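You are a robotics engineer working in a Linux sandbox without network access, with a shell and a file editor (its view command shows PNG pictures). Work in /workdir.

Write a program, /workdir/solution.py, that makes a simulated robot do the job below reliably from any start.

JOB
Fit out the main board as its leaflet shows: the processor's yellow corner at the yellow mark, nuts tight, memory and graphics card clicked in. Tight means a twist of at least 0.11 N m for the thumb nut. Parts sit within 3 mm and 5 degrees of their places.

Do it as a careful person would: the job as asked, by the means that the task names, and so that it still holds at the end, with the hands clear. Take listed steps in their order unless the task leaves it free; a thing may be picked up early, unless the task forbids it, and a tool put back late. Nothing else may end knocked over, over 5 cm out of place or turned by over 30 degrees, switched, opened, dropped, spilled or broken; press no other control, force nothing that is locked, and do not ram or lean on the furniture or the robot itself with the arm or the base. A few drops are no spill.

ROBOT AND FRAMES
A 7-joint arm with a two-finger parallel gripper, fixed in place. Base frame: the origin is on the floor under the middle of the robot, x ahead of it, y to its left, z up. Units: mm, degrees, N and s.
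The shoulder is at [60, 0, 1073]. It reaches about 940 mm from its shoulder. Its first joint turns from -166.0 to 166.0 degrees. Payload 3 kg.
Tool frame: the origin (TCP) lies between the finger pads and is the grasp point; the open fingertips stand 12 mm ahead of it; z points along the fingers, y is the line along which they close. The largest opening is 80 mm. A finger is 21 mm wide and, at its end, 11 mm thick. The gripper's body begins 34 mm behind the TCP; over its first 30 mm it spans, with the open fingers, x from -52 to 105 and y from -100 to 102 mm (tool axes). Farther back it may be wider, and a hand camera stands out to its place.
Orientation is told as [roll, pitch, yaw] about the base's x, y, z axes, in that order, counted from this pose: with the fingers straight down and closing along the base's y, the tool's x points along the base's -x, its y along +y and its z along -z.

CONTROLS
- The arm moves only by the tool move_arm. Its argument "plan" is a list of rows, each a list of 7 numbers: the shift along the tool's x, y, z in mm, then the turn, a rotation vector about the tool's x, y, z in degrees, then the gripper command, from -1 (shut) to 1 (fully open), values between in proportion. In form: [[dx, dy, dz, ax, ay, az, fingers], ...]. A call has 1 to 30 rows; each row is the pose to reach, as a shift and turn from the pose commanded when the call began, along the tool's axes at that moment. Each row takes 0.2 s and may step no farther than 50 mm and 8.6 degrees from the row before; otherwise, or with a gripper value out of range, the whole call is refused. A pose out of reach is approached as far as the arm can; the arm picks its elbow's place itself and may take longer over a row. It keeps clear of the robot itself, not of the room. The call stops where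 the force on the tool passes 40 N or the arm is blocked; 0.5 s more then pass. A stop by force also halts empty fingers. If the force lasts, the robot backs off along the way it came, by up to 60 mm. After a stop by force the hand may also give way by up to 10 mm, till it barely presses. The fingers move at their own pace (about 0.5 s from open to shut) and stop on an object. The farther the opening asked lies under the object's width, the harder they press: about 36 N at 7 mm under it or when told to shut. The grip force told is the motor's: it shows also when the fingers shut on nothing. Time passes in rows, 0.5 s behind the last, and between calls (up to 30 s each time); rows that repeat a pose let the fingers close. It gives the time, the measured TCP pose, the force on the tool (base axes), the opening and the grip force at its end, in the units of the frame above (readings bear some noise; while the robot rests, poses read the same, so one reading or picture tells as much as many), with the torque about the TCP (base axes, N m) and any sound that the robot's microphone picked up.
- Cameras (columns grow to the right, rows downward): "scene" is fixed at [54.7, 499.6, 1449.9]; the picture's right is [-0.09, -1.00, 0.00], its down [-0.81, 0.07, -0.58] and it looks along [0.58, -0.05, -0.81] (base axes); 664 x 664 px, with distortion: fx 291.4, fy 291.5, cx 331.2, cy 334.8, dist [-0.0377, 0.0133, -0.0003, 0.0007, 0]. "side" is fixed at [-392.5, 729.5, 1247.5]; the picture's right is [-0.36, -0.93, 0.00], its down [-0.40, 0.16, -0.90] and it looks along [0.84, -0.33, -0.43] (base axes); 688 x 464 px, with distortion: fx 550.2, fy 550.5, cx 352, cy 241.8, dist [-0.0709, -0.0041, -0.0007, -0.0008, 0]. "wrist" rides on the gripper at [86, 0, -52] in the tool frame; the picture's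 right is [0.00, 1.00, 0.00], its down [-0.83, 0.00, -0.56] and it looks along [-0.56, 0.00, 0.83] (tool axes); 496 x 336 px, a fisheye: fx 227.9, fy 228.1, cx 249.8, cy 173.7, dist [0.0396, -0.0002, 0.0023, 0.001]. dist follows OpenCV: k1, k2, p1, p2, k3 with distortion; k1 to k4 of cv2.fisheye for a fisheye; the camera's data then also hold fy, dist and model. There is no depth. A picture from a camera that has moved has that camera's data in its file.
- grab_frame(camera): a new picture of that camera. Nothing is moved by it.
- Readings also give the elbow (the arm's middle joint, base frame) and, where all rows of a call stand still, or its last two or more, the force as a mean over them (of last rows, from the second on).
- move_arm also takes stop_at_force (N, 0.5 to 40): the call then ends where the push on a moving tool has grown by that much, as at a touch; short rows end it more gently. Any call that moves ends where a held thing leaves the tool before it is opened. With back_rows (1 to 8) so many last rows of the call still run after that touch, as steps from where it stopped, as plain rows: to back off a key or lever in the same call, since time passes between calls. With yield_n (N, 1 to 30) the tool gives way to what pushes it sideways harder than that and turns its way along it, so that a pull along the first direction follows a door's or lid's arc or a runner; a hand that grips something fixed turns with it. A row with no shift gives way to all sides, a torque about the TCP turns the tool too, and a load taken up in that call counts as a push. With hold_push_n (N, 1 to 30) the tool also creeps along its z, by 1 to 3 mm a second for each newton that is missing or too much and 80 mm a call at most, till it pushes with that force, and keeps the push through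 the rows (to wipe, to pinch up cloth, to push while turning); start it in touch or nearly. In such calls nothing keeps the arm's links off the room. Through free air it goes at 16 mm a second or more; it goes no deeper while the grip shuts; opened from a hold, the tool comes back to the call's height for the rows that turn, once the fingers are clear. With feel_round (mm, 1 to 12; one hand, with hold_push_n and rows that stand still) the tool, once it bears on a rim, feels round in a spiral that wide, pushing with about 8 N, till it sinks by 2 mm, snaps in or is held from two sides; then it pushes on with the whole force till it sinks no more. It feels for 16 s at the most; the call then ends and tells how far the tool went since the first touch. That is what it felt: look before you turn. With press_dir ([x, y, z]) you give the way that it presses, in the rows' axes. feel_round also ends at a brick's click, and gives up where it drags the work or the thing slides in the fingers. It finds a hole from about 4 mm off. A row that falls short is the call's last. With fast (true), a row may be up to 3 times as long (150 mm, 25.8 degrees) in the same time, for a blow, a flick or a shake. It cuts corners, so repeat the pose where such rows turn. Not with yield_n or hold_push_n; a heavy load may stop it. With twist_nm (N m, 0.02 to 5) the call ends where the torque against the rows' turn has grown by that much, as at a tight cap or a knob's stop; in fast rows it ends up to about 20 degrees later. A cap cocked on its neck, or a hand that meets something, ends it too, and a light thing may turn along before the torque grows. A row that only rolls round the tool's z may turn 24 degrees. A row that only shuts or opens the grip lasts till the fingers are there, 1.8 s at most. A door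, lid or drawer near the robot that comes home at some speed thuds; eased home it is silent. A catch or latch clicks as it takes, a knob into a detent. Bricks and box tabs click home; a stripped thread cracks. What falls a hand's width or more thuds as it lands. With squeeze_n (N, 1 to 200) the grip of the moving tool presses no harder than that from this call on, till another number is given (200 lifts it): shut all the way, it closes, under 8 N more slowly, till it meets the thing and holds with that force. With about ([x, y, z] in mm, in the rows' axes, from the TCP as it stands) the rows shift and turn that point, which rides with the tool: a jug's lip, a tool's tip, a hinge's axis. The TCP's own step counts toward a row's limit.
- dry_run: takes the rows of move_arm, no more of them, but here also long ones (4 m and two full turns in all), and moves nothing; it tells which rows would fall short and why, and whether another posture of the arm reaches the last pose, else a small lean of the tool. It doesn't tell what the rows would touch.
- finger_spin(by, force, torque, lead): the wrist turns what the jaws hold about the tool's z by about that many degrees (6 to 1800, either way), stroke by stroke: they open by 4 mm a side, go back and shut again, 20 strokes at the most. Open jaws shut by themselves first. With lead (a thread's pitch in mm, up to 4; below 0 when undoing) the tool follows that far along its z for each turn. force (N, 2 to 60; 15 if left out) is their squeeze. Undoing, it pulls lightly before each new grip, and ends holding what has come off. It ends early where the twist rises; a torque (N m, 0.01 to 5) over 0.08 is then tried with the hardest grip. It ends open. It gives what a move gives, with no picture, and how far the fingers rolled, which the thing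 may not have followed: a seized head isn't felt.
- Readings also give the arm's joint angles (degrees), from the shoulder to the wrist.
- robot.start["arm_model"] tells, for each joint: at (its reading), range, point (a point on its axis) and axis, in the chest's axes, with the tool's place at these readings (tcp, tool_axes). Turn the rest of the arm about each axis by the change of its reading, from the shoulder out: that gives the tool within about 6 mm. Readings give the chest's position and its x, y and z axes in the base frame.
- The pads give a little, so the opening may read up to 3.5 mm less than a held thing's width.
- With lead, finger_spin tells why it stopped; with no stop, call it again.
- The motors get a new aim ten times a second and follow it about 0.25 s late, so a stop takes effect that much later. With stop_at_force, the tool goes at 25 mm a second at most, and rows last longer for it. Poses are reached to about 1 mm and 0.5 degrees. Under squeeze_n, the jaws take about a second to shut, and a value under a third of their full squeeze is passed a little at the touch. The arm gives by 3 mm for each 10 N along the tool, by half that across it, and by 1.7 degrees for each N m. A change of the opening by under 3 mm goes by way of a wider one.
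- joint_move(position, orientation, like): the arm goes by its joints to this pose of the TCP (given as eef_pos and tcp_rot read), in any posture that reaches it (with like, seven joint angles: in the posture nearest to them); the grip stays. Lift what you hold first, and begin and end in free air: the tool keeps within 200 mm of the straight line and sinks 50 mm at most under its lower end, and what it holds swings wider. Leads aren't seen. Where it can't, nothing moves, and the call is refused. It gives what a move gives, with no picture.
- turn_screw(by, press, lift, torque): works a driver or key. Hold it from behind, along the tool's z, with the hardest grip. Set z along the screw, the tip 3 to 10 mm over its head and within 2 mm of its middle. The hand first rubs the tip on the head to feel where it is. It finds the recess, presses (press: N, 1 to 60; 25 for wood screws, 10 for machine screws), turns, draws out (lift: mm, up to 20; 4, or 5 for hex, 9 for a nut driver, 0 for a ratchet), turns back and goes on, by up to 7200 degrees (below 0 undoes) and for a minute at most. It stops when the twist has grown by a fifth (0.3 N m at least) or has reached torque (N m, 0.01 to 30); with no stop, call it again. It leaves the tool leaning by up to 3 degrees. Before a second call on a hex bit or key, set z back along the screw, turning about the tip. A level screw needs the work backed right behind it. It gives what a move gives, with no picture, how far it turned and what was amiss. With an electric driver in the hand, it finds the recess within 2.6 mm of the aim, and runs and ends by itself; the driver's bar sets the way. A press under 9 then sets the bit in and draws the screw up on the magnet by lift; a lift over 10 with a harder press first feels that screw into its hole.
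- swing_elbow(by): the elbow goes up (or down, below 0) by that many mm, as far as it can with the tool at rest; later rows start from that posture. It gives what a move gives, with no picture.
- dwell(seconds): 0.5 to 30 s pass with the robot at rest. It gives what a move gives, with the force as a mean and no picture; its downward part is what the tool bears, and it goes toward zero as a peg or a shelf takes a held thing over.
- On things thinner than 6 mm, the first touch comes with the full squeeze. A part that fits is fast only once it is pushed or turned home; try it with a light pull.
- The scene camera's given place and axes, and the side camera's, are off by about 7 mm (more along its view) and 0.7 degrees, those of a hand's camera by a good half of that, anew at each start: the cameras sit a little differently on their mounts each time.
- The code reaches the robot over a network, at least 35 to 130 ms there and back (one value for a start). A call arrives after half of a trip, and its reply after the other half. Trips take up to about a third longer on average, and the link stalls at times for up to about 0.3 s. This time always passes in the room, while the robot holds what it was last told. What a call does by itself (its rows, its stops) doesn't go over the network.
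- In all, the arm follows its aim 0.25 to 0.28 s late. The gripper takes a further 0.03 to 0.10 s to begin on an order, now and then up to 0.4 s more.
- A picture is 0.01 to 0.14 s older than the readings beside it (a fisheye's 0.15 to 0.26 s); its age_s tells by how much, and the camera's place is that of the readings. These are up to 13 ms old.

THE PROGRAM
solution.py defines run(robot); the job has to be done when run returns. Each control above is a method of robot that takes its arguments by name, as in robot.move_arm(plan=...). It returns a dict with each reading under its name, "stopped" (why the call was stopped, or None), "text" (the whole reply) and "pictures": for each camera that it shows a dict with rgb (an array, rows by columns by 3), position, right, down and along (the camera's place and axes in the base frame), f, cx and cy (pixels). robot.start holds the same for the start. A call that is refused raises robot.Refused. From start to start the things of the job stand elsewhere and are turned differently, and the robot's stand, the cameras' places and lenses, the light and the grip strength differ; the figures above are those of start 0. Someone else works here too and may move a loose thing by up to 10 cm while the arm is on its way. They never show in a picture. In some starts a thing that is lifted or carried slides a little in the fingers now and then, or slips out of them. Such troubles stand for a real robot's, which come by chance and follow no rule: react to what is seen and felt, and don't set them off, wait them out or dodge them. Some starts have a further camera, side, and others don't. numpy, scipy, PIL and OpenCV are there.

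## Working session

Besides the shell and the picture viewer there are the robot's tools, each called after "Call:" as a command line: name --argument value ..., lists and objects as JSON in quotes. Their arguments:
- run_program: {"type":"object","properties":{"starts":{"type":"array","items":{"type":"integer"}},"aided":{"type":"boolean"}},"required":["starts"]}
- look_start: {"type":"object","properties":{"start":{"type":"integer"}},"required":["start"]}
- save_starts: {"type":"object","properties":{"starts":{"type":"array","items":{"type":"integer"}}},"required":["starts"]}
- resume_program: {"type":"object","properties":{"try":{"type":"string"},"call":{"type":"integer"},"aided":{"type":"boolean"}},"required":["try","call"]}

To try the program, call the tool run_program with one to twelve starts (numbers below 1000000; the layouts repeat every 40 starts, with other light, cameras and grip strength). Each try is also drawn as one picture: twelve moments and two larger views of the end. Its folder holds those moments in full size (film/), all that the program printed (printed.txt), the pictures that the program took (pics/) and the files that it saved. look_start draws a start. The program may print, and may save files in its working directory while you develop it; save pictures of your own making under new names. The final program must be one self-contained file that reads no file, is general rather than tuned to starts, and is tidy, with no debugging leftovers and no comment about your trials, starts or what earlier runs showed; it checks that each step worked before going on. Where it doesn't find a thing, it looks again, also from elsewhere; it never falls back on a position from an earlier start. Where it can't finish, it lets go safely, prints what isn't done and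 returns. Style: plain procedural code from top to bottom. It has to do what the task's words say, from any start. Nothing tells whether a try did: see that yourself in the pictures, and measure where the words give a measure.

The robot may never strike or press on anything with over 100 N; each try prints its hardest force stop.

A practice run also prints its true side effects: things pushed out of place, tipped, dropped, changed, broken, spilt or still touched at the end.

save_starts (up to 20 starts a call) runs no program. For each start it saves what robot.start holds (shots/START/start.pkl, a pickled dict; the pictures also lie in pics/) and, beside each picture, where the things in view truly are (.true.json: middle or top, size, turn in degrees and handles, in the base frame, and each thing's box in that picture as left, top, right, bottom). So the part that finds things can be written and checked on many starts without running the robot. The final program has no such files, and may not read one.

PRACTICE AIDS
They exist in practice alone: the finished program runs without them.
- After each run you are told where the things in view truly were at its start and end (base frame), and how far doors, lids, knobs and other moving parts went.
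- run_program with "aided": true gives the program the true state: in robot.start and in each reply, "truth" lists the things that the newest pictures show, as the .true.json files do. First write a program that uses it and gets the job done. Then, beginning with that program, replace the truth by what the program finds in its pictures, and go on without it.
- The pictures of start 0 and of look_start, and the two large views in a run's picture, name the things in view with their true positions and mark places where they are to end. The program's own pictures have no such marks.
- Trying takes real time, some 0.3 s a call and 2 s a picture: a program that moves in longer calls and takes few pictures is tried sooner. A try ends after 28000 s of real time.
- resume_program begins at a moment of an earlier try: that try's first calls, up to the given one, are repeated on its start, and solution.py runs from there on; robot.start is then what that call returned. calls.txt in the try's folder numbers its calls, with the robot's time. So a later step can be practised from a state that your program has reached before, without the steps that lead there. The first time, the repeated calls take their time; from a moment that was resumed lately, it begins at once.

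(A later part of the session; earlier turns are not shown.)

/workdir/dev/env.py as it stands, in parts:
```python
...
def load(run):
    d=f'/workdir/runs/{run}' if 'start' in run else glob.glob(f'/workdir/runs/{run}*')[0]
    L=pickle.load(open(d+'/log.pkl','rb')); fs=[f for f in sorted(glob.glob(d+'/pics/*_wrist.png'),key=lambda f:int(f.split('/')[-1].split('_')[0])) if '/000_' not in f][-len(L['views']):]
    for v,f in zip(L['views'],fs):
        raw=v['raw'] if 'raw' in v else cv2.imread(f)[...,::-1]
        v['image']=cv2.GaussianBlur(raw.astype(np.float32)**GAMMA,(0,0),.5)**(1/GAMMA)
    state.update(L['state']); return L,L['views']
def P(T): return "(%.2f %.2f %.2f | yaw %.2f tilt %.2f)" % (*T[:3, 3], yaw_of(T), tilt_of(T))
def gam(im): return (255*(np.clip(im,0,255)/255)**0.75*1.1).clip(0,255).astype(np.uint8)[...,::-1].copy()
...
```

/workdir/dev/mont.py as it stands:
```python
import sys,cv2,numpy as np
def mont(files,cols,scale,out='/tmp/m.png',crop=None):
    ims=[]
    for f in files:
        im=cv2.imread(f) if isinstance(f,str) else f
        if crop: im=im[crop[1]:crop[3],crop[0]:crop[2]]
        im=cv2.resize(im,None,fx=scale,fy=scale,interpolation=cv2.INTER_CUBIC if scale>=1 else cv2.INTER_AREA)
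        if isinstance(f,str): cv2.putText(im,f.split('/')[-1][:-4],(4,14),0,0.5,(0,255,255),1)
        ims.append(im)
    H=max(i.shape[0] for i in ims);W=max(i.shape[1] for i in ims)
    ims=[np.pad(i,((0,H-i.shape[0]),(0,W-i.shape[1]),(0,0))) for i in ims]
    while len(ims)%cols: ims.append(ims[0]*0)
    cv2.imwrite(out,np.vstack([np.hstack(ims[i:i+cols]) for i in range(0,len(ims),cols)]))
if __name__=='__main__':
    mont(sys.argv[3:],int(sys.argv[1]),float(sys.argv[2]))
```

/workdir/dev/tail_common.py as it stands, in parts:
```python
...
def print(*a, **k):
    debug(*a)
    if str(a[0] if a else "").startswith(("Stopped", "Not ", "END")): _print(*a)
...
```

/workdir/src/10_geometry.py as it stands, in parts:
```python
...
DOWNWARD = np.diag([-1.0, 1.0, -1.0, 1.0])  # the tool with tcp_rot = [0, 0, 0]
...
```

```bash
cd /workdir && cat dev/lg.sh; ls runs | tail -12; cat dev/env.py; for s in 9 17 18 21 12; do echo "=== $s"; grep -n "TROUBLE" runs/028_start$s/log.txt; done
```

```text
#!/bin/bash
# lg.sh run_start [from-pattern count]
grep -v '^  #\|^held\|^board\|^aim' /workdir/runs/$1/log.txt | sed -e 's/ M \[[^]]*\]//' -e 's/stopped in row \([0-9]*\): the force on the tool changed by as much a*/TOUCH \1/' -e 's/the twist at the wrist rose to the torque asked for/TWIST/' -e "s/'fingers rolled'/rolled/" | cut -c1-190
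027_start1
027_start38
028_start10
028_start12
028_start14
028_start17
028_start18
028_start19
028_start20
028_start21
028_start22
028_start9
import sys,pickle,time,glob,warnings; sys.path.insert(0,'/workdir/dev'); warnings.simplefilter('ignore')
for f in sorted(glob.glob('/workdir/src/*.py')): exec(compile(open(f).read(),f,'exec'))
from mont import mont
debug=brief=print
def D(T): return '(%.2f %.2f %.2f | %.2f %.2f %.2f)' % (*T[:3, 3], *turn_of(T))
state.update(loose=[],fitted=[],held=None,met=[],empty=[],placed=None)
from lib import grid
np.set_printoptions(suppress=True,precision=2,linewidth=200)
def load(run):
    d=f'/workdir/runs/{run}' if 'start' in run else glob.glob(f'/workdir/runs/{run}*')[0]
    L=pickle.load(open(d+'/log.pkl','rb')); fs=[f for f in sorted(glob.glob(d+'/pics/*_wrist.png'),key=lambda f:int(f.split('/')[-1].split('_')[0])) if '/000_' not in f][-len(L['views']):]
    for v,f in zip(L['views'],fs):
        raw=v['raw'] if 'raw' in v else cv2.imread(f)[...,::-1]
        v['image']=cv2.GaussianBlur(raw.astype(np.float32)**GAMMA,(0,0),.5)**(1/GAMMA)
    state.update(L['state']); return L,L['views']
def P(T): return "(%.2f %.2f %.2f | yaw %.2f tilt %.2f)" % (*T[:3, 3], yaw_of(T), tilt_of(T))
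def gam(im): return (255*(np.clip(im,0,255)/255)**0.75*1.1).clip(0,255).astype(np.uint8)[...,::-1].copy()
def ortho(vs,T,hx,hy,res,step=10):
    X,Y=np.meshgrid(np.arange(-hx,hx+1e-6,res),np.arange(hy,-hy-1e-6,-res))
    Q=carry(T,np.stack([X,Y,0*X],-1))
    A=np.array([np.where(in_sight(v,Q)[...,None],colours_at(v,project(v,Q)),np.nan) for v in vs])
    return grid(gam(np.nan_to_num(np.nanmedian(A,axis=0))),hx,hy,res,step)
def overlay(v,items,scale=3,pad=25,full=False):
    im=cv2.resize(gam(v['image']),None,fx=scale,fy=scale,interpolation=cv2.INTER_CUBIC); allp=[]
    for o,T in items:
        eye=carry(inverse(T),camera_of(v)[:3,3]); r=o(eye) if callable(o) else o
        r=r[(unit(eye-r[:,:3])*r[:,9:12]).sum(1)>.12]; r=r[in_sight(v,carry(T,r[:,:3]))]
        u=(project(v,carry(T,r[:,:3]))+.5)*scale-.5; allp.append(u)
        for q in u: cv2.circle(im,tuple(int(round(x*8)) for x in q),9,(255,0,255),-1,cv2.LINE_AA,3)
    u=np.vstack(allp) if allp else []
    if len(u) and not full:
        a=np.maximum(u.min(0)-pad*scale,0).astype(int); b=(u.max(0)+pad*scale).astype(int); im=im[a[1]:b[1],a[0]:b[0]]
    return im
def refine(build,par,T,vs,slack,reach=(4,3,2,2,2),fixed=(),pslack=2.0,quiet=False):
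    """joint fit of shape parameters (dict) and pose"""
    from scipy.optimize import least_squares
    keys=[k for k in par if k not in fixed]; fr=np.flatnonzero(slack)
    for rr in reach:
        ms=[];eyes=[]
        for v in vs:
            eye=carry(inverse(T),camera_of(v)[:3,3]); o=build(par); o=o(eye) if callable(o) else o
            ms.append(match_edges(v,np.c_[o,np.arange(len(o))],T,rr)); eyes.append(eye)
        w=np.concatenate([m['weight'] for m in ms]); n0=[len(o)]
        def f(x):
            d=np.zeros(6); d[fr]=x[:len(fr)]; p=dict(par); p.update({k:par[k]+x[len(fr)+i] for i,k in enumerate(keys)})
            o=build(p); mm=[dict(m,rows=(o(e) if callable(o) else o)[m['rows'][:,15].astype(int)]) for m,e in zip(ms,eyes)]
            return misses(vs,mm,T@frame(d[:3],d[3:]),state['mount']),p,T@frame(d[:3],d[3:])
        n=len(fr)+len(keys); r=f(np.zeros(n))[0]
        def col(e):
            try: return (f(e*.002)[0]-r)/.002
            except IndexError: return -(f(-e*.002)[0]-r)/.002
        J=np.array([col(e) for e in np.eye(n)]).T; s=np.zeros(n)
        for sc in rr*np.array([.6,.4,.25,.2,.2]):
            t=w/(1+((r+J@s)/sc)**2)**2; H=J.T@(J*t[:,None])+np.diag(np.r_[1/np.array(slack,float)[fr]**2,np.full(len(keys),pslack**-2)]); s=-np.linalg.solve(H,J.T@(t*r))
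        par={**par,**{k:par[k]+s[len(fr)+i] for i,k in enumerate(keys)}}; d=np.zeros(6); d[fr]=s[:len(fr)]; T=T@frame(d[:3],d[3:])
    sd=np.sqrt(np.diag(np.linalg.inv(H)))*.5; e=r+J@s
    if not quiet: print(P(T),'share %.2f'%np.mean(w*np.exp(-.5*(e/.7)**2)),' '.join(f'{k}={par[k]:.2f}({sd[len(fr)+i]:.2f})' for i,k in enumerate(keys)))
    return par,T
def big(v,p,r=70,s=4):
    u=project(v,np.array([p]))[0].astype(int); im=np.pad(gam(v['image']),((3*r,3*r),(3*r,3*r),(0,0))); u+=2*r
    return cv2.resize(im[u[1]:u[1]+2*r,u[0]:u[0]+2*r],None,fx=s,fy=s,interpolation=cv2.INTER_CUBIC)

def at(v): state.update(mount=v['mount'],board=v['board'],holder=v.get('holder'),held=v.get('held'),fitted=v.get('fitted',[]),tool=v['tool']); return v
def joint(build,par,groups,reach=(4,3,2,2,2),fixed=(),pslack=2.0):
    """groups: dicts with views,T,slack(,T0 prior centre); shared shape parameters"""
    keys=[k for k in par if k not in fixed]; nk=len(keys)
    for rr in reach:
        o0=build(par); os_=[build({**par,k:par[k]+.002}) for k in keys]; data=[]
        for g in groups:
            state['mount']=g['views'][0]['mount']; vs=g['views']; T=g['T']; g.setdefault('T0',T); g.setdefault('acc',np.zeros(6))
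            eyes=[carry(inverse(T),camera_of(v)[:3,3]) for v in vs]
            tab=lambda o,e:(o(e) if callable(o) else o)
            ms=[match_edges(v,np.c_[tab(o0,e),np.arange(len(tab(o0,e)))],T,rr) for v,e in zip(vs,eyes)]
            w=np.concatenate([m['weight'] for m in ms]); r=misses(vs,ms,T,state['mount'])
            Jp=np.array([(misses(vs,ms,T@frame(d[:3],d[3:]),state['mount'])-r)/.002 for d in np.eye(6)*.002]).T
            Jk=np.zeros((len(r),nk))
            for i,o in enumerate(os_):
                ts=[tab(o,e) for e in eyes]
                if all(len(t)==len(tab(o0,e)) for t,e in zip(ts,eyes)): Jk[:,i]=(misses(vs,[dict(m,rows=t[m['rows'][:,15].astype(int)]) for m,t in zip(ms,ts)],T,state['mount'])-r)/.002
            data.append((w,r,Jp,Jk))
        n=nk+6*len(groups); s=np.zeros(n)
        for sc in rr*np.array([.6,.4,.25,.2,.2]):
            H=np.zeros((n,n)); b=np.zeros(n); H[range(nk),range(nk)]=pslack**-2
            for j,(g,(w,r,Jp,Jk)) in enumerate(zip(groups,data)):
                ix=np.r_[:nk,nk+6*j:nk+6*j+6]; J=np.c_[Jk,Jp]; e=r+J@s[ix]; t=w/(1+(e/sc)**2)**2
                H[np.ix_(ix,ix)]+=J.T@(J*t[:,None]); b[ix]+=J.T@(t*r); pr=1/np.array(g['slack'],float)**2
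                H[ix[nk:],ix[nk:]]+=pr; b[ix[nk:]]+=pr*g['acc']; g['share']=np.mean(w*np.exp(-.5*(e/.7)**2))
            s=-np.linalg.solve(H,b)
        par={**par,**{k:par[k]+s[i] for i,k in enumerate(keys)}}
        for j,g in enumerate(groups): d=s[nk+6*j:nk+6*j+6]; g['T']=g['T']@frame(d[:3],d[3:]); g['acc']=g['acc']+d
    sd=np.sqrt(np.diag(np.linalg.inv(H)))*.5
    print(' '.join(f'{k}={par[k]:.2f}({sd[i]:.2f})' for i,k in enumerate(keys)))
    return par
=== 9
95:TROUBLE the thumb nut is no longer where it was seen
152:TROUBLE the arm was stopped on its way
172:TROUBLE the arm was stopped on its way
192:TROUBLE the arm was stopped on its way
=== 17
187:TROUBLE the thumb nut is no longer where it was seen
=== 18
72:TROUBLE the fingers missed the thumb nut
=== 21
103:TROUBLE the hand met something on its way to the thumb nut
122:TROUBLE the hand met something on its way to the thumb nut
219:TROUBLE the hand met something on its way to the thumb nut
238:TROUBLE the arm was stopped on its way
=== 12
112:TROUBLE the thumb nut is no longer where it was seen
171:TROUBLE the hand met something on its way to the thumb nut
232:TROUBLE the thumb nut is no longer where it was seen
249:TROUBLE the hand met something on its way to the thumb nut
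266:TROUBLE the hand met something on its way to the thumb nut
```

```bash
cd /workdir && awk '/===== thumb nut/{c++} c>=1 && c<=4' runs/028_start21/log.txt | grep -v "^board\|^held\|^aim\|^  #\|^spin\|^fitted" | cut -c1-210 | head -120
```

```text
===== thumb nut
see thumb nut (336.91 546.97 762.00 | yaw 0.00 tilt 0.01) [0.94, 0.92] 
grasp thumb nut 0 (0.00 0.00 7.00 | 127.28 -127.28 -0.00) w 15 27 tool (336.91 546.97 769.00 | yaw 90.00 tilt 0.01)
see thumb nut (337.09 546.95 762.03 | yaw 0.00 tilt 0.05) [0.92, 0.9] 
shut t 133.3 F [0.05, 0.02, -0.3] M [-0.02, -0.03, 0.01] w 14.6 31.7 |  
slid? 0.5 0.95
down (0.19 -0.07 4.40 | 0.30 0.12 0.09) t 149.4 F [0.4, -0.6, -1.5] M [-0.02, 0.03, 0.02] w 14.6 30.9 | stopped in row 8: the force on the tool changed by as much a 
===== thumb nut
see thumb nut (179.76 637.74 752.95 | yaw 0.01 tilt 0.02) [0.86, 0.83] 
grasp thumb nut 13 (0.00 0.00 12.00 | 155.88 -90.00 0.00) w 15 27 tool (179.76 637.74 764.95 | yaw 120.01 tilt 0.02)
see thumb nut (179.79 637.83 752.84 | yaw 0.02 tilt 0.09) [0.88, 0.86] 
TROUBLE the hand met something on its way to the thumb nut
 t 394.6 F [-0.7, -0.6, 1.9] M [0.02, -0.02, -0.03] w 27.2 0.1 | stopped in row 6: the force on the tool changed by as much a 
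holder (447.23 618.75 748.99 | yaw -44.57 tilt 0.00) 0.55
survey 
   graphics card (530.31 701.92 805.55 | yaw -44.92 tilt 0.54) 0.86 
   thumb nut (178.90 636.33 752.97 | yaw 0.00 tilt 0.03) 0.85 
   memory stick (373.35 684.18 769.45 | yaw -44.78 tilt 0.01) 0.83 
   thumb nut (314.10 511.20 753.00 | yaw -0.00 tilt 0.00) 0.82 
   memory stick (409.35 648.88 769.45 | yaw -44.55 tilt 0.01) 0.78 
   thumb nut (303.67 600.36 762.00 | yaw -0.00 tilt 0.01) 0.73
see thumb nut (179.48 637.99 752.97 | yaw 0.00 tilt 0.02) [0.87, 0.84] 
grasp thumb nut 14 (0.00 0.00 12.00 | 173.87 -46.59 0.00) w 15 27 tool (179.49 637.99 764.97 | yaw 150.00 tilt 0.02)
see thumb nut (179.50 637.88 752.98 | yaw 0.00 tilt 0.00) [0.88, 0.86] 
TROUBLE the hand met something on its way to the thumb nut
 t 427.4 F [-0.6, -1.7, 0.9] M [-0.02, -0.04, 0.0] w 27.1 0.1 | stopped in row 6: the force on the tool changed by as much a 
holder (447.17 618.52 748.99 | yaw -44.59 tilt 0.00) 0.56
survey 
   memory stick (373.09 684.05 769.47 | yaw -44.88 tilt 0.01) 0.92 
   thumb nut (313.72 511.45 753.00 | yaw -0.00 tilt 0.01) 0.87 
   thumb nut (178.75 636.61 752.97 | yaw 0.00 tilt 0.03) 0.86 
   graphics card (530.33 701.81 805.59 | yaw -44.91 tilt 0.50) 0.86 
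   memory stick (409.18 648.75 769.44 | yaw -44.66 tilt 0.02) 0.80 
   thumb nut (303.38 600.36 761.99 | yaw -0.00 tilt 0.02) 0.79
see thumb nut (304.64 600.68 761.94 | yaw 0.00 tilt 0.05) [0.91, 0.89] 
grasp thumb nut 19 (0.00 0.00 7.00 | 68.88 -166.30 -0.00) w 15 27 tool (304.65 600.67 768.94 | yaw 45.00 tilt 0.05)
see thumb nut (304.95 600.58 762.19 | yaw -0.02 tilt 0.13) [0.88, 0.86] 
shut t 472.2 F [-0.04, -0.02, -0.1] M [0.03, 0.0, 0.0] w 14.5 31.2 |  
down (0.35 -0.41 4.33 | 0.04 -0.17 -0.01) t 489.5 F [1.4, -0.1, -2.6] M [-0.03, 0.01, 0.0] w 14.5 31.3 | stopped in row 9: the force on the tool changed by as much a 
===== thumb nut
see thumb nut (314.13 512.61 753.00 | yaw -0.00 tilt 0.05) [0.88, 0.85] 
grasp thumb nut 24 (0.00 0.00 12.00 | 127.28 -127.28 -0.00) w 15 27 tool (314.14 512.61 765.00 | yaw 90.00 tilt 0.05)
see thumb nut (314.29 512.61 753.15 | yaw -0.00 tilt 0.06) [0.88, 0.86] 
shut t 757.1 F [0.08, -0.02, -0.1] M [-0.04, 0.0, 0.01] w 14.4 30.8 |  
down (-0.20 0.09 4.30 | 0.08 -0.17 -0.09) t 779.7 F [-0.5, -0.5, -0.5] M [0.02, 0.04, 0.01] w 14.4 30.9 | stopped in row 9: the force on the tool changed by as much a 
===== thumb nut
see thumb nut (179.57 637.98 752.96 | yaw 0.00 tilt 0.03) [0.84, 0.84] 
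grasp thumb nut 31 (0.00 0.00 18.00 | 155.88 -90.00 0.00) w 15 27 tool (179.58 637.98 770.96 | yaw 120.00 tilt 0.03)
see thumb nut (179.65 637.92 752.93 | yaw 0.00 tilt 0.03) [0.87, 0.85] 
TROUBLE the hand met something on its way to the thumb nut
 t 1005.1 F [-0.3, -0.7, 1.3] M [0.03, -0.02, 0.0] w 27.4 0.1 | stopped in row 7: the force on the tool changed by as much a 
holder (447.24 618.19 748.98 | yaw -44.62 tilt 0.00) 0.55
survey 
   memory stick (373.12 683.83 769.50 | yaw -44.88 tilt 0.01) 0.90 
   graphics card (530.36 701.56 805.50 | yaw -44.92 tilt 0.52) 0.86 
   memory stick (409.05 648.26 769.53 | yaw -44.71 tilt 0.01) 0.84 
   thumb nut (178.87 636.28 752.97 | yaw 0.00 tilt 0.03) 0.83
see thumb nut (179.42 637.75 752.99 | yaw 0.00 tilt 0.00) [0.81, 0.79] 
grasp thumb nut 32 (0.00 0.00 18.00 | 173.87 -46.59 0.00) w 15 27 tool (179.42 637.75 770.99 | yaw 150.00 tilt 0.00)
see thumb nut (179.71 637.66 752.92 | yaw 0.00 tilt 0.04) [0.84, 0.82] 
shut t 1043.3 F [-0.26, -0.26, 0.08] M [0.02, 0.01, -0.01] w 14.5 30.6 |  
   STOP set_in/travel/follow/<genexpr>/send stopped in row 20: the held thing left the tool; the commanded pose is now the measured one None t 1049.9 [0.5, -0.8, -0.3] [586.2, 433.9, 841.9]
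TROUBLE the arm was stopped on its way
 t 1049.9 F [0.5, -0.8, -0.3] M [0.04, 0.03, -0.01] w 0.0 24.2 | stopped in row 20: the held thing left the tool; the command 
holder (447.54 618.46 748.98 | yaw -44.60 tilt 0.00) 0.52
survey 
   memory stick (373.49 683.86 769.55 | yaw -44.93 tilt 0.01) 0.89 
   graphics card (530.57 701.54 805.51 | yaw -44.92 tilt 0.49) 0.85 
   memory stick (409.36 648.34 769.52 | yaw -44.81 tilt 0.00) 0.84 
   thumb nut (481.10 487.90 762.00 | yaw -0.00 tilt 0.00) 0.78
see thumb nut (479.68 488.63 761.97 | yaw 0.00 tilt 0.02) [0.96, 0.94] 
grasp thumb nut 0 (0.00 0.00 7.00 | 109.58 -142.80 -0.00) w 15 27 tool (479.68 488.63 768.97 | yaw 75.00 tilt 0.02)
see thumb nut (480.00 488.38 762.06 | yaw -0.00 tilt 0.08) [0.89, 0.87] 
shut t 1086.5 F [-0.11, -0.1, -0.22] M [-0.02, 0.0, 0.0] w 14.7 31.0 |  
down (-0.37 0.58 4.01 | -0.13 -0.08 0.02) t 1095.7 F [-0.8, -0.3, 0.6] M [0.02, 0.04, 0.0] w 14.7 30.6 | stopped in row 10: the force on the tool changed by as much  
===== memory stick
see memory stick (409.75 648.66 769.62 | yaw -44.54 tilt 0.01) [0.77] 
grasp memory stick 2 (0.00 0.00 12.50 | 127.28 -127.28 -0.00) w 7 19 tool (409.75 648.66 782.12 | yaw 45.46 tilt 0.01)
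see memory stick (409.77 648.80 769.53 | yaw -44.66 tilt 0.11) [0.8] 
shut t 1342.7 F [0.32, -0.45, 0.35] M [0.04, -0.06, -0.1] w 6.4 30.6 |  
down (0.16 0.00 8.94 | -0.02 0.20 -0.27) t 1354.1 F [-0.8, 0.8, -0.7] M [-0.05, 0.02, 0.01] w 6.4 30.9 | stopped in row 6: the force on the tool changed by as much a 
lean (-0.37 0.20 3.94 | 0.09 0.30 -0.17) t 1356.0 F [-4.19, -1.97, 5.39] M [0.06, 0.03, 0.08] w 6.4 31.0 |  
   heard snap t 1358.2
press (-0.42 0.27 -0.86 | 0.08 0.20 -0.17) t 1358.2 F [-5.44, -3.52, 11.89] M [-0.1, 0.14, 0.09] w 6.4 30.8 |  {'heard': 'snap'}
press (-0.35 0.41 -0.97 | 0.38 0.20 -0.17) t 1360.3 F [-7.33, -5.01, 20.78] M [-0.05, 0.04, 0.1] w 6.4 31.1 |  
===== memory stick
see memory stick (374.33 684.45 769.61 | yaw -44.63 tilt 0.02) [0.75] 
grasp memory stick 2 (0.00 0.00 12.50 | 127.28 -127.28 -0.00) w 7 19 tool (374.33 684.44 782.11 | yaw 45.37 tilt 0.02)
see memory stick (374.26 684.62 769.44 | yaw -44.80 tilt 0.16) [0.76] 
shut t 1386.4 F [0.85, -0.61, 0.11] M [-0.05, -0.01, -0.06] w 6.1 31.0 |  
slid? 0.62 0.79
down (0.05 0.83 7.73 | -0.08 0.04 -0.14) t 1414.6 F [-0.8, 0.5, -0.2] M [0.01, -0.02, 0.09] w 6.2 30.6 | stopped in row 8: the force on the tool changed by as much a 
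lean (-0.03 1.04 3.53 | -0.08 0.04 -0.14) t 1416.5 F [-3.21, -1.9, 6.13] M [0.07, 0.05, 0.02] w 6.2 30.5 |  
   heard snap t 1418.7
press (0.52 1.17 -0.77 | -0.28 0.04 -0.14) t 1418.7 F [-4.77, -2.65, 11.97] M [-0.06, 0.1, 0.03] w 6.2 31.3 |  {'heard': 'snap'}
press (0.52 1.22 -0.77 | -0.08 0.04 -0.14) t 1420.9 F [-8.48, -4.76, 20.7] M [-0.07, 0.21, 0.06] w 6.2 30.9 |  
===== graphics card
holder (446.83 618.91 748.97 | yaw -44.71 tilt 0.00) 0.74
drag holder [-49.15 -49.84   0.  ] 30 19
dragged t 1452.5 F [3.23, 2.86, 1.13] M [-0.09, -0.38, -0.47] w 29.8 31.6 |  
see graphics card (482.70 652.43 805.90 | yaw -44.98 tilt 0.20) [0.96] 
grasp graphics card 8 (-8.00 0.00 36.00 | 0.00 180.00 0.00) w 37 49 tool (477.00 657.97 841.91 | yaw -44.98 tilt 0.20)
see graphics card (482.66 652.39 806.00 | yaw -44.97 tilt 0.26) [0.94] 
shut t 1473.9 F [0.12, 0.36, 0.28] M [0.01, -0.01, -0.05] w 36.7 31.1 |  
down (0.04 0.01 1.05 | 0.24 0.02 0.06) t 1485.4 F [0.6, -1.2, -1.5] M [0.0, 0.1, 0.01] w 36.7 31.3 | stopped in row 15: the force on the tool changed by as much  
   heard snap t 1487.5
press (0.47 -0.04 -0.05 | 0.34 0.02 0.06) t 1487.5 F [-3.75, -5.26, 8.93] M [0.19, 0.05, -0.03] w 36.7 30.9 |  {'heard': 'snap'}
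press (0.47 -0.05 -0.15 | 0.34 0.02 -0.04) t 1489.7 F [-7.46, -8.34, 17.42] M [-0.01, -0.02, -0.13] w 36.7 31.1 |  
holder (397.78 570.43 748.95 | yaw -44.65 tilt 0.00) 0.8
drag holder [48.8 48.4 -0. ] 30 19
dragged t 1519.1 F [-0.4, 0.33, -1.66] M [0.35, 0.02, 0.27] w 29.4 31.5 |  
END real 1240 cpu 64 {'grab_frame': (97, 117), 'move_arm': (309, 395), 'finger_spin': (20, 650)} fitted 9
```

```bash
cd /workdir && grep -n -B6 "TROUBLE the hand met" runs/028_start21/log.txt | grep "#" ; grep -n -B6 "TROUBLE" runs/028_start12/log.txt | cut -c1-170; cat > /tmp/a.py <<'E'
exec(open('/workdir/dev/env.py').read())
L,V=load('028_start21')
for v in V:
    if 380<v['time']<440: print(v['n'],v['time'],v['tag'],P(v['tool']@DOWNWARD))
E
python3 /tmp/a.py; ls runs/028_start21 runs/028_start21/film
```

```text
98-  #27 t=386
101-  #28 t=390
117-  #32 t=419
120-  #33 t=423
214-  #57 t=996
217-  #58 t=1001
106-===== thumb nut
107-  #30 t=401
108-see thumb nut (224.77 601.28 752.94 | yaw -0.00 tilt 0.05) [0.77, 0.75] 
109-grasp thumb nut 13 (0.00 0.00 12.00 | 155.88 -90.00 0.00) w 15 27 tool (224.77 601.27 764.94 | yaw 120.00 tilt 0.05)
110-  #31 t=405
111-see thumb nut (224.79 601.29 752.92 | yaw -0.01 tilt 0.08) [0.39, 0.31] 
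112:TROUBLE the thumb nut is no longer where it was seen
--
165-===== thumb nut
166-  #46 t=728
167-see thumb nut (344.71 673.52 752.98 | yaw -0.00 tilt 0.04) [0.72, 0.7] 
168-grasp thumb nut 13 (0.00 0.00 12.00 | 155.88 -90.00 0.00) w 15 27 tool (344.72 673.53 764.98 | yaw 120.00 tilt 0.04)
169-  #47 t=732
170-see thumb nut (344.29 673.51 752.98 | yaw 0.00 tilt 0.07) [0.72, 0.71] 
171:TROUBLE the hand met something on its way to the thumb nut
--
226-board (-0.13 -0.12 0.02 | 0.00 0.00 0.05) 0.83
227-fitted? thumb nut (-0.11 0.11 0.02 | 0.10 -0.06 0.00) 0.79
228-===== thumb nut
229-  #62 t=1165
230-  #63 t=1170
231-see thumb nut (725.77 337.82 776.06 | yaw -78.77 tilt 59.06) [0.14, np.float64(0.25)] fallen
232:TROUBLE the thumb nut is no longer where it was seen
--
243-   thumb nut (175.10 652.02 747.97 | yaw 54.95 tilt 89.99) 0.77
244-  #67 t=1194
245-see thumb nut (175.44 652.28 747.96 | yaw 50.84 tilt 89.98) [0.83, 0.81] 
246-grasp thumb nut 132 (0.00 10.00 14.00 | 69.28 -69.28 69.28) w 15 27 tool (186.32 643.47 757.97 | yaw 141.00 tilt 0.02)
247-  #68 t=1198
248-see thumb nut (175.19 652.41 748.00 | yaw 50.85 tilt 89.94) [0.79, 0.77] 
249:TROUBLE the hand met something on its way to the thumb nut
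--
260-   thumb nut (175.21 652.12 747.98 | yaw 54.21 tilt 89.98) 0.80
261-  #72 t=1227
262-see thumb nut (175.26 652.38 747.93 | yaw 50.87 tilt 89.98) [0.86, 0.84] 
263-grasp thumb nut 175 (0.00 10.00 0.00 | 69.28 -69.28 69.28) w 15 27 tool (175.26 652.38 757.93 | yaw 140.90 tilt 0.02)
264-  #73 t=1232
265-see thumb nut (175.10 652.43 747.91 | yaw 50.95 tilt 89.97) [0.85, 0.82] 
266:TROUBLE the hand met something on its way to the thumb nut
27 386.3 take/pick_up/look_closely/look (182.70 634.40 846.90 | yaw 134.19 tilt 6.00)
28 390.4 install/take/pick_up/reach_for (180.30 637.90 810.00 | yaw 119.80 tilt 0.32)
29 402.8 persist/recover/check_board/look (605.20 385.20 919.80 | yaw 35.45 tilt 14.30)
30 407.6 recover/survey/find_holder/look (433.40 596.30 987.30 | yaw 58.17 tilt 19.30)
31 414.8 persist/recover/survey/look (332.70 610.10 909.70 | yaw 106.96 tilt 10.30)
32 418.9 take/pick_up/look_closely/look (180.80 633.70 847.40 | yaw 134.65 tilt 5.72)
33 423.1 install/take/pick_up/reach_for (180.20 637.60 810.70 | yaw 150.00 tilt 0.45)
34 435.7 persist/recover/check_board/look (604.60 384.40 917.30 | yaw 35.50 tilt 14.30)
runs/028_start21:
calls.txt
film
film.png
log.pkl
log.txt
pics
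printed.txt
solution.py

runs/028_start21/film:
00_0s.png
01_19s.png
02_64s.png
03_88s.png
04_113s.png
05_143s.png
06_377s.png
07_471s.png
08_704s.png
09_914s.png
10_1307s.png
11_1525s.png
```

```bash
cd /workdir && cat > /tmp/a.py <<'E'
exec(open('/workdir/dev/env.py').read())
L,V=load('028_start21')
ims=[gam(V[i]['image']) for i in (27,28,31)]
L,V=load('028_start12')
ims+=[gam(V[i]['image']) for i in (30,31,46,47,67,68)]
for i in (29,30,31,32): print(i,V[i]['time'],V[i]['tag'],P(V[i]['tool']@DOWNWARD))
cv2.imwrite('/tmp/m.png',np.vstack([np.hstack(ims[i:i+3]) for i in (0,3,6)]))
E
python3 /tmp/a.py
```

```text
29 392.9 run/persist/install/check_fitted (589.50 364.10 857.20 | yaw -47.20 tilt 0.00)
30 401.0 take/pick_up/look_closely/look (226.60 602.00 846.10 | yaw 129.40 tilt 6.00)
31 405.1 install/take/pick_up/reach_for (225.20 602.30 809.60 | yaw 119.70 tilt 0.10)
32 415.1 persist/recover/check_board/look (657.50 363.70 921.00 | yaw 31.40 tilt 14.10)
```

View /tmp/m.png

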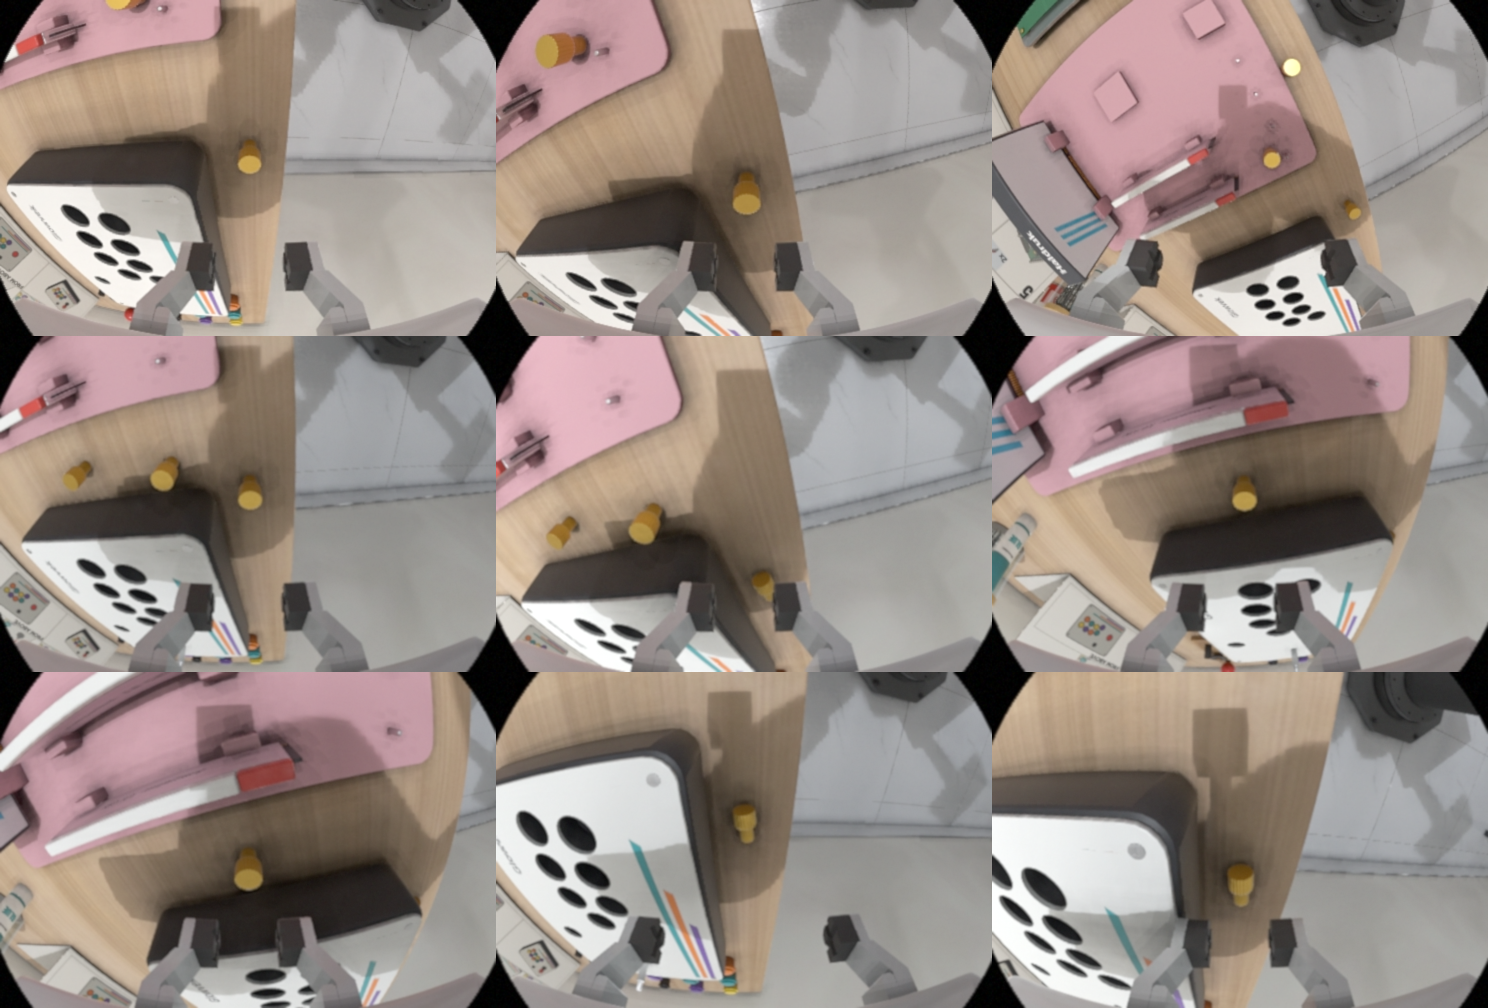

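```bash
cd /workdir && for d in runs/02[2-8]_start*; do [ -f $d/log.txt ] || continue; echo "== $d"; awk '/===== processor/{c=1} /===== water/{c=0} c' $d/log.txt | grep "^grasp\|^down\|^lean\|^feel\|^fitted\|TROUBLE" | sed -e 's/ M \[[^]]*\].*//' -e 's/tool (.*//' | cut -c1-120; done 2>/dev/null | head -190
```

```text
== runs/022_start11
grasp processor 1 (0.00 0.00 10.50 | 127.28 -127.28 -0.00) w 40 52 
down (-0.31 0.27 0.36 | 0.09 0.16 0.22) t 91.6 F [2.5, -0.9, 0.7]
fitted? processor (0.14 0.19 -0.23 | -0.24 0.05 -0.18) 0.79
== runs/022_start16
grasp processor 2 (0.00 0.00 10.50 | 180.00 -0.00 0.00) w 40 52 
down (0.12 0.23 2.51 | 0.06 -0.04 -0.37) t 154.8 F [-0.7, 0.3, -0.5]
lean (0.16 0.17 2.11 | 0.26 0.06 -0.47) t 156.9 F [-0.89, -2.14, 2.81]
down (-0.49 0.17 2.78 | 0.11 0.07 0.28) t 170.2 F [-0.3, -0.7, 0.4]
lean (-0.43 0.54 2.28 | -0.09 0.37 -0.02) t 172.3 F [-2.03, -1.28, 2.78]
feel (0.02 0.07 0.08 | -0.09 -0.03 0.68) t 179.0 F [-0.72, -1.36, 6.49]
fitted? processor (-0.04 0.12 0.22 | 0.09 0.19 0.28) 0.8
== runs/022_start26
grasp processor 3 (0.00 0.00 10.50 | 180.00 -0.00 0.00) w 40 52 
down (0.09 0.48 0.70 | -0.17 0.17 0.24) t 118.5 F [0.4, 0.2, 0.8]
fitted? processor (-0.21 0.02 -0.06 | 0.15 -0.27 0.21) 0.8
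== runs/022_start33
grasp processor 3 (0.00 0.00 10.50 | 127.28 -127.28 -0.00) w 40 52 
TROUBLE the arm was stopped on its way
grasp processor 3 (0.00 0.00 10.50 | 127.28 -127.28 -0.00) w 40 52 
TROUBLE the arm was stopped on its way
grasp processor 15 (0.00 0.00 10.50 | 127.28 -127.28 -0.00) w 40 52 
down (-0.17 0.11 0.11 | 0.02 0.07 -0.04) t 225.2 F [-0.6, -0.1, 0.4]
fitted? processor (0.01 0.24 0.27 | -0.18 -0.18 0.05) 0.87
== runs/022_start35
grasp processor 4 (0.00 0.00 10.50 | 127.28 -127.28 -0.00) w 40 52 
down (0.26 0.49 0.01 | 0.13 0.04 -0.37) t 139.1 F [0.4, 0.5, 0.3]
fitted? processor (0.07 -0.08 0.58 | -0.02 -0.08 -0.21) 0.8
== runs/022_start4
grasp processor 3 (0.00 0.00 10.50 | 127.28 -127.28 -0.00) w 40 52 
TROUBLE the arm was stopped on its way
TROUBLE no processor was found
grasp processor 78 (0.00 0.00 10.50 | 0.00 180.00 0.00) w 40 52 
TROUBLE the arm was stopped on its way
TROUBLE no processor was found
TROUBLE the processor is no longer where it was seen
grasp processor 48 (0.00 0.00 10.50 | 0.00 180.00 0.00) w 40 52 
TROUBLE the hand met something on its way to the processor
TROUBLE the processor is no longer where it was seen
grasp processor 73 (0.00 0.00 10.50 | 0.00 180.00 0.00) w 40 52 
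TROUBLE the hand met something on its way to the processor
grasp processor 99 (0.00 0.00 10.50 | 0.00 180.00 0.00) w 40 52 
TROUBLE the hand met something on its way to the processor
grasp processor 128 (0.00 0.00 10.50 | 0.00 180.00 0.00) w 40 52 
TROUBLE the hand met something on its way to the processor
== runs/022_start42
grasp processor 5 (0.00 0.00 10.50 | 180.00 -0.00 0.00) w 40 52 
down (0.17 0.47 1.10 | -0.04 -0.12 0.20) t 111.3 F [-0.4, -0.4, 0.0]
fitted? processor (-0.54 -0.10 -0.74 | -0.01 -0.12 0.06) 0.79
== runs/022_start5
grasp processor 4 (0.00 0.00 10.50 | 127.28 -127.28 -0.00) w 40 52 
down (-0.29 -0.01 1.30 | -0.02 0.24 0.11) t 125.7 F [0.3, -0.4, 0.0]
fitted? processor (0.10 -0.23 0.54 | 0.11 -0.05 -0.05) 0.84
== runs/022_start7
grasp processor 2 (0.00 0.00 10.50 | 127.28 -127.28 -0.00) w 40 52 
TROUBLE the arm was stopped on its way
grasp processor 28 (0.00 0.00 10.50 | 180.00 -0.00 0.00) w 40 52 
down (0.19 0.55 1.66 | -0.23 -0.15 -0.06) t 240.5 F [-0.1, -0.1, -0.1]
lean (-0.30 0.22 0.06 | 0.08 0.15 -0.16) t 242.5 F [-2.29, 0.46, 2.83]
fitted? processor (0.09 0.19 0.15 | 0.04 0.15 -0.21) 0.81
== runs/022_start8
grasp processor 5 (0.00 0.00 10.50 | 180.00 -0.00 0.00) w 40 52 
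TROUBLE the arm was stopped on its way
grasp processor 5 (0.00 0.00 10.50 | 127.28 127.28 0.00) w 40 52 
down (-0.12 -0.39 2.01 | -0.09 0.13 -0.10) t 166.9 F [0.2, 0.9, -0.3]
lean (-0.14 -0.49 0.21 | -0.09 0.23 -0.00) t 168.9 F [-1.47, 0.37, 3.05]
fitted? processor (0.16 -0.31 0.31 | 0.27 -0.02 -0.02) 0.81
== runs/025_start1
== runs/025_start33
== runs/025_start38
== runs/026_start1
grasp processor 2 (0.00 0.00 8.50 | 127.28 -127.28 -0.00) w 40 52 
down (-0.02 -0.09 1.45 | -0.02 -0.02 -0.23) t 103.7 F [-0.6, -0.3, 0.9]
lean (0.05 -0.01 1.35 | -0.02 -0.12 -0.23) t 105.7 F [-1.34, -0.55, 3.71]
fitted? processor (0.14 0.35 -0.04 | -0.37 -0.09 -0.18) 0.76
== runs/026_start38
grasp processor 2 (0.00 0.00 8.50 | 180.00 -0.00 0.00) w 40 52 
down (-0.10 0.55 2.63 | 0.06 0.27 -0.27) t 131.6 F [-0.3, -0.9, 0.7]
lean (0.10 0.69 2.43 | 0.17 -0.03 -0.27) t 133.6 F [-1.3, -1.99, 3.8]
down (0.81 -0.03 3.02 | -0.08 0.09 -0.10) t 146.1 F [0.4, 0.3, 1.2]
lean (0.73 0.41 2.52 | -0.08 0.09 -0.10) t 148.2 F [0.54, -1.35, 3.34]
feel (0.42 0.75 1.02 | -0.08 -0.41 0.50) t 156.1 F [-0.33, -1.37, 6.56]
fitted? processor (-0.13 0.02 0.42 | 0.03 -0.02 0.23) 0.8
== runs/027_start1
grasp processor 2 (0.00 0.00 8.50 | 127.28 -127.28 -0.00) w 40 52 
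down (0.39 0.66 2.31 | -0.15 0.04 -0.05) t 93.5 F [-1.4, -0.3, 1.7]
lean (0.27 0.51 2.01 | -0.05 0.14 -0.05) t 95.5 F [-1.73, -1.04, 3.2]
down (-0.17 -0.42 1.80 | -0.14 0.03 0.02) t 106.5 F [-1.0, -0.5, 0.4]
lean (-0.73 -0.39 1.70 | -0.04 -0.17 0.02) t 108.5 F [-0.94, -0.8, 3.98]
feel (-0.61 -0.57 1.70 | 0.05 -0.17 -0.38) t 125.3 F [1.03, -2.6, 6.63]
down (0.19 0.18 1.69 | 0.06 -0.17 0.04) t 150.1 F [-0.6, 0.6, 0.3]
lean (0.12 0.24 1.68 | 0.06 -0.27 0.04) t 152.0 F [-1.17, -0.53, 3.42]
feel (0.32 0.01 1.89 | -0.34 0.13 1.04) t 165.3 F [-0.62, -0.01, 6.47]
down (-0.11 -0.10 1.58 | -0.24 0.06 0.03) t 178.0 F [0.4, 0.3, 0.3]
lean (-0.03 -0.01 1.48 | -0.14 -0.14 -0.07) t 180.0 F [-1.46, -0.26, 3.95]
feel (0.33 -0.38 1.08 | 0.06 0.56 0.23) t 196.7 F [-0.48, -1.01, 6.25]
fitted? processor (-0.09 0.10 -0.15 | -0.23 -0.12 -0.04) 0.79
== runs/027_start38
grasp processor 2 (0.00 0.00 8.50 | 180.00 -0.00 0.00) w 40 52 
down (-0.12 -0.02 2.86 | 0.09 0.17 0.26) t 161.3 F [0.4, 0.1, 1.2]
lean (0.24 0.14 2.46 | 0.09 0.27 0.16) t 163.3 F [-1.09, -1.38, 3.24]
down (-0.41 -0.16 2.83 | -0.02 -0.05 0.29) t 206.6 F [-0.7, -0.2, 0.6]
lean (-0.38 -0.21 2.53 | 0.18 0.15 -0.11) t 208.6 F [-0.48, -1.65, 3.29]
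feel (0.87 0.11 0.73 | 0.08 0.15 -0.01) t 210.2 F [-0.46, -2.45, 6.47]
fitted? processor (0.26 -0.14 0.08 | 0.19 -0.03 -0.02) 0.82
grasp graphics card 0 (84.00 -21.04 61.69 | -58.86 -58.86 -75.34) w 2 14 
grasp graphics card 33 (8.00 0.00 36.00 | 180.00 -0.00 0.00) w 37 49 
down (-0.47 0.74 5.40 | 0.01 -0.27 -0.06) t 509.9 F [1.0, -1.0, -3.7]
lean (-0.13 0.61 0.53 | 0.21 -0.07 -0.16) t 511.9 F [-1.77, -3.38, 2.18]
fitted? graphics card (-0.16 0.39 0.02 | -0.04 0.00 -0.04) 0.77
== runs/028_start10
grasp processor 1 (0.00 0.00 8.50 | 127.28 -127.28 -0.00) w 40 52 
down (0.13 0.38 1.97 | -0.08 -0.11 0.13) t 127.2 F [-0.1, -0.2, 0.8]
lean (0.02 0.65 1.77 | 0.32 0.19 -0.18) t 129.2 F [-1.53, -1.28, 3.53]
down (0.01 -0.46 1.59 | -0.19 -0.01 0.15) t 146.8 F [0.3, -0.3, 0.7]
lean (0.07 -0.37 1.59 | 0.01 0.09 0.25) t 148.8 F [-1.29, -1.13, 3.44]
feel (-0.47 -0.55 1.70 | -0.39 -0.11 0.35) t 165.7 F [-0.25, 1.36, 6.46]
down (0.23 -0.06 1.91 | 0.03 0.05 -0.12) t 176.7 F [-0.4, -0.8, 0.5]
lean (0.22 0.11 1.81 | 0.23 0.15 -0.02) t 178.7 F [-1.52, -0.95, 3.55]
feel (0.21 1.02 1.81 | 0.13 -0.05 -0.32) t 195.6 F [0.13, -0.12, 6.79]
down (-0.69 0.20 1.88 | 0.14 -0.05 0.23) t 218.8 F [-1.1, 0.5, -0.5]
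lean (-0.70 0.35 1.78 | 0.24 0.05 0.23) t 220.8 F [-1.53, -0.88, 3.38]
feel (-0.64 -0.04 1.88 | 0.04 0.15 0.83) t 237.6 F [-0.49, 1.01, 6.61]
TROUBLE the processor does not go in
TROUBLE the arm was stopped on its way
grasp processor 1 (0.00 0.00 8.50 | 127.28 -127.28 -0.00) w 40 52 
down (-0.00 0.01 1.50 | -0.04 0.20 0.00) t 347.8 F [1.2, 0.1, 1.4]
lean (0.02 0.16 1.40 | 0.06 -0.00 -0.10) t 349.8 F [-1.45, -0.63, 3.69]
fitted? processor (0.18 0.42 -0.04 | -0.07 -0.16 -0.01) 0.77
== runs/028_start12
grasp processor 1 (0.00 0.00 8.50 | 127.28 -127.28 -0.00) w 40 52 
down (0.22 0.46 2.14 | 0.06 -0.15 0.16) t 90.2 F [-0.3, -0.8, 0.0]
lean (-0.19 0.28 0.84 | 0.16 -0.05 0.16) t 92.2 F [-1.81, -0.83, 3.22]
fitted? processor (0.20 0.21 0.21 | -0.31 0.03 -0.12) 0.79
== runs/028_start14
grasp processor 2 (0.00 0.00 8.50 | 180.00 -0.00 0.00) w 40 52 
down (-0.47 -0.07 1.17 | -0.07 -0.04 -0.26) t 66.9 F [1.0, -0.8, 1.0]
fitted? processor (-0.26 0.26 -0.09 | 0.01 -0.20 -0.19) 0.79
== runs/028_start17
grasp processor 5 (0.00 0.00 8.50 | 180.00 -0.00 0.00) w 40 52 
down (0.20 0.08 1.52 | -0.15 0.04 -0.10) t 74.5 F [-0.8, -0.2, 0.7]
lean (0.17 0.69 1.42 | 0.05 -0.06 -0.20) t 76.5 F [-1.32, -0.88, 3.68]
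down (0.09 0.48 1.45 | 0.04 -0.06 0.08) t 121.8 F [0.2, -0.2, 0.4]
lean (0.09 0.50 1.45 | 0.14 -0.06 0.08) t 123.8 F [1.37, -0.09, 3.11]
feel (0.39 0.73 1.45 | 0.14 0.04 1.18) t 134.1 F [1.41, -0.49, 6.79]
down (0.05 0.04 1.58 | 0.16 0.09 -0.02) t 145.9 F [-0.5, 0.6, 1.6]
lean (0.17 0.24 1.58 | 0.16 -0.01 -0.02) t 147.9 F [-1.09, -0.46, 3.73]
feel (0.04 0.04 1.58 | 0.16 0.09 0.68) t 164.8 F [0.65, -2.17, 6.47]
down (0.34 0.03 1.36 | 0.08 -0.01 -0.02) t 206.0 F [-0.6, 0.7, 0.4]
fitted? processor (-0.22 -0.07 0.31 | -0.04 0.37 -0.10) 0.82
== runs/028_start18
grasp processor 1 (0.00 0.00 8.50 | 127.28 -127.28 -0.00) w 40 52 
down (-0.24 0.43 1.37 | 0.29 0.08 -0.20) t 83.1 F [-0.3, 0.7, 1.5]
fitted? processor (-0.04 0.24 0.15 | -0.06 0.03 -0.00) 0.82
== runs/028_start19
grasp processor 1 (0.00 0.00 8.50 | 127.28 -127.28 -0.00) w 40 52 
down (0.17 -0.08 0.75 | -0.15 0.16 -0.08) t 119.8 F [-0.7, -0.2, 0.0]
fitted? processor (-0.15 0.19 -0.23 | -0.43 -0.04 -0.07) 0.75
== runs/028_start20
grasp processor 3 (0.00 0.00 8.50 | 180.00 -0.00 0.00) w 40 52 
down (-0.11 -0.28 2.44 | 0.01 -0.02 -0.18) t 69.2 F [0.5, -0.5, 0.3]
lean (-0.50 -0.08 1.75 | 0.21 0.08 -0.18) t 71.2 F [-0.36, -1.12, 3.21]
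down (0.06 0.39 1.22 | -0.03 -0.08 0.01) t 78.0 F [-0.5, -1.0, -0.6]
fitted? processor (-0.40 0.20 0.01 | 0.10 -0.24 0.12) 0.77
== runs/028_start21
grasp processor 1 (0.00 0.00 8.50 | 127.28 -127.28 -0.00) w 40 52 
down (-0.13 0.14 0.35 | 0.20 -0.15 0.03) t 78.6 F [-0.4, -0.2, -0.2]
fitted? processor (0.19 0.21 0.38 | 0.22 -0.08 0.16) 0.82
== runs/028_start22
grasp processor 3 (0.00 0.00 8.50 | 180.00 -0.00 0.00) w 40 52 
down (0.14 0.19 2.47 | 0.02 0.26 0.07) t 118.2 F [0.2, -0.1, 0.7]
lean (0.20 0.27 2.17 | 0.12 0.36 0.07) t 120.1 F [-1.94, -1.86, 3.24]
down (-0.27 -0.04 2.18 | 0.01 0.25 0.04) t 158.5 F [0.8, 0.2, -0.8]
lean (-0.28 0.10 2.08 | 0.01 0.35 -0.06) t 160.5 F [-1.01, -1.61, 3.12]
feel (0.15 0.19 0.28 | 0.21 -0.14 0.84) t 177.3 F [-1.69, -0.93, 6.57]
fitted? processor (-0.11 0.17 -0.11 | 0.11 -0.03 0.34) 0.79
== runs/028_start9
grasp processor 3 (0.00 0.00 8.50 | 180.00 -0.00 0.00) w 40 52 
down (0.14 -0.15 -1.10 | 0.15 -0.08 0.07) t 66.1 F [-0.2, -1.0, -0.3]
fitted? processor (-0.14 0.30 0.39 | 0.22 -0.14 0.14) 0.82
```

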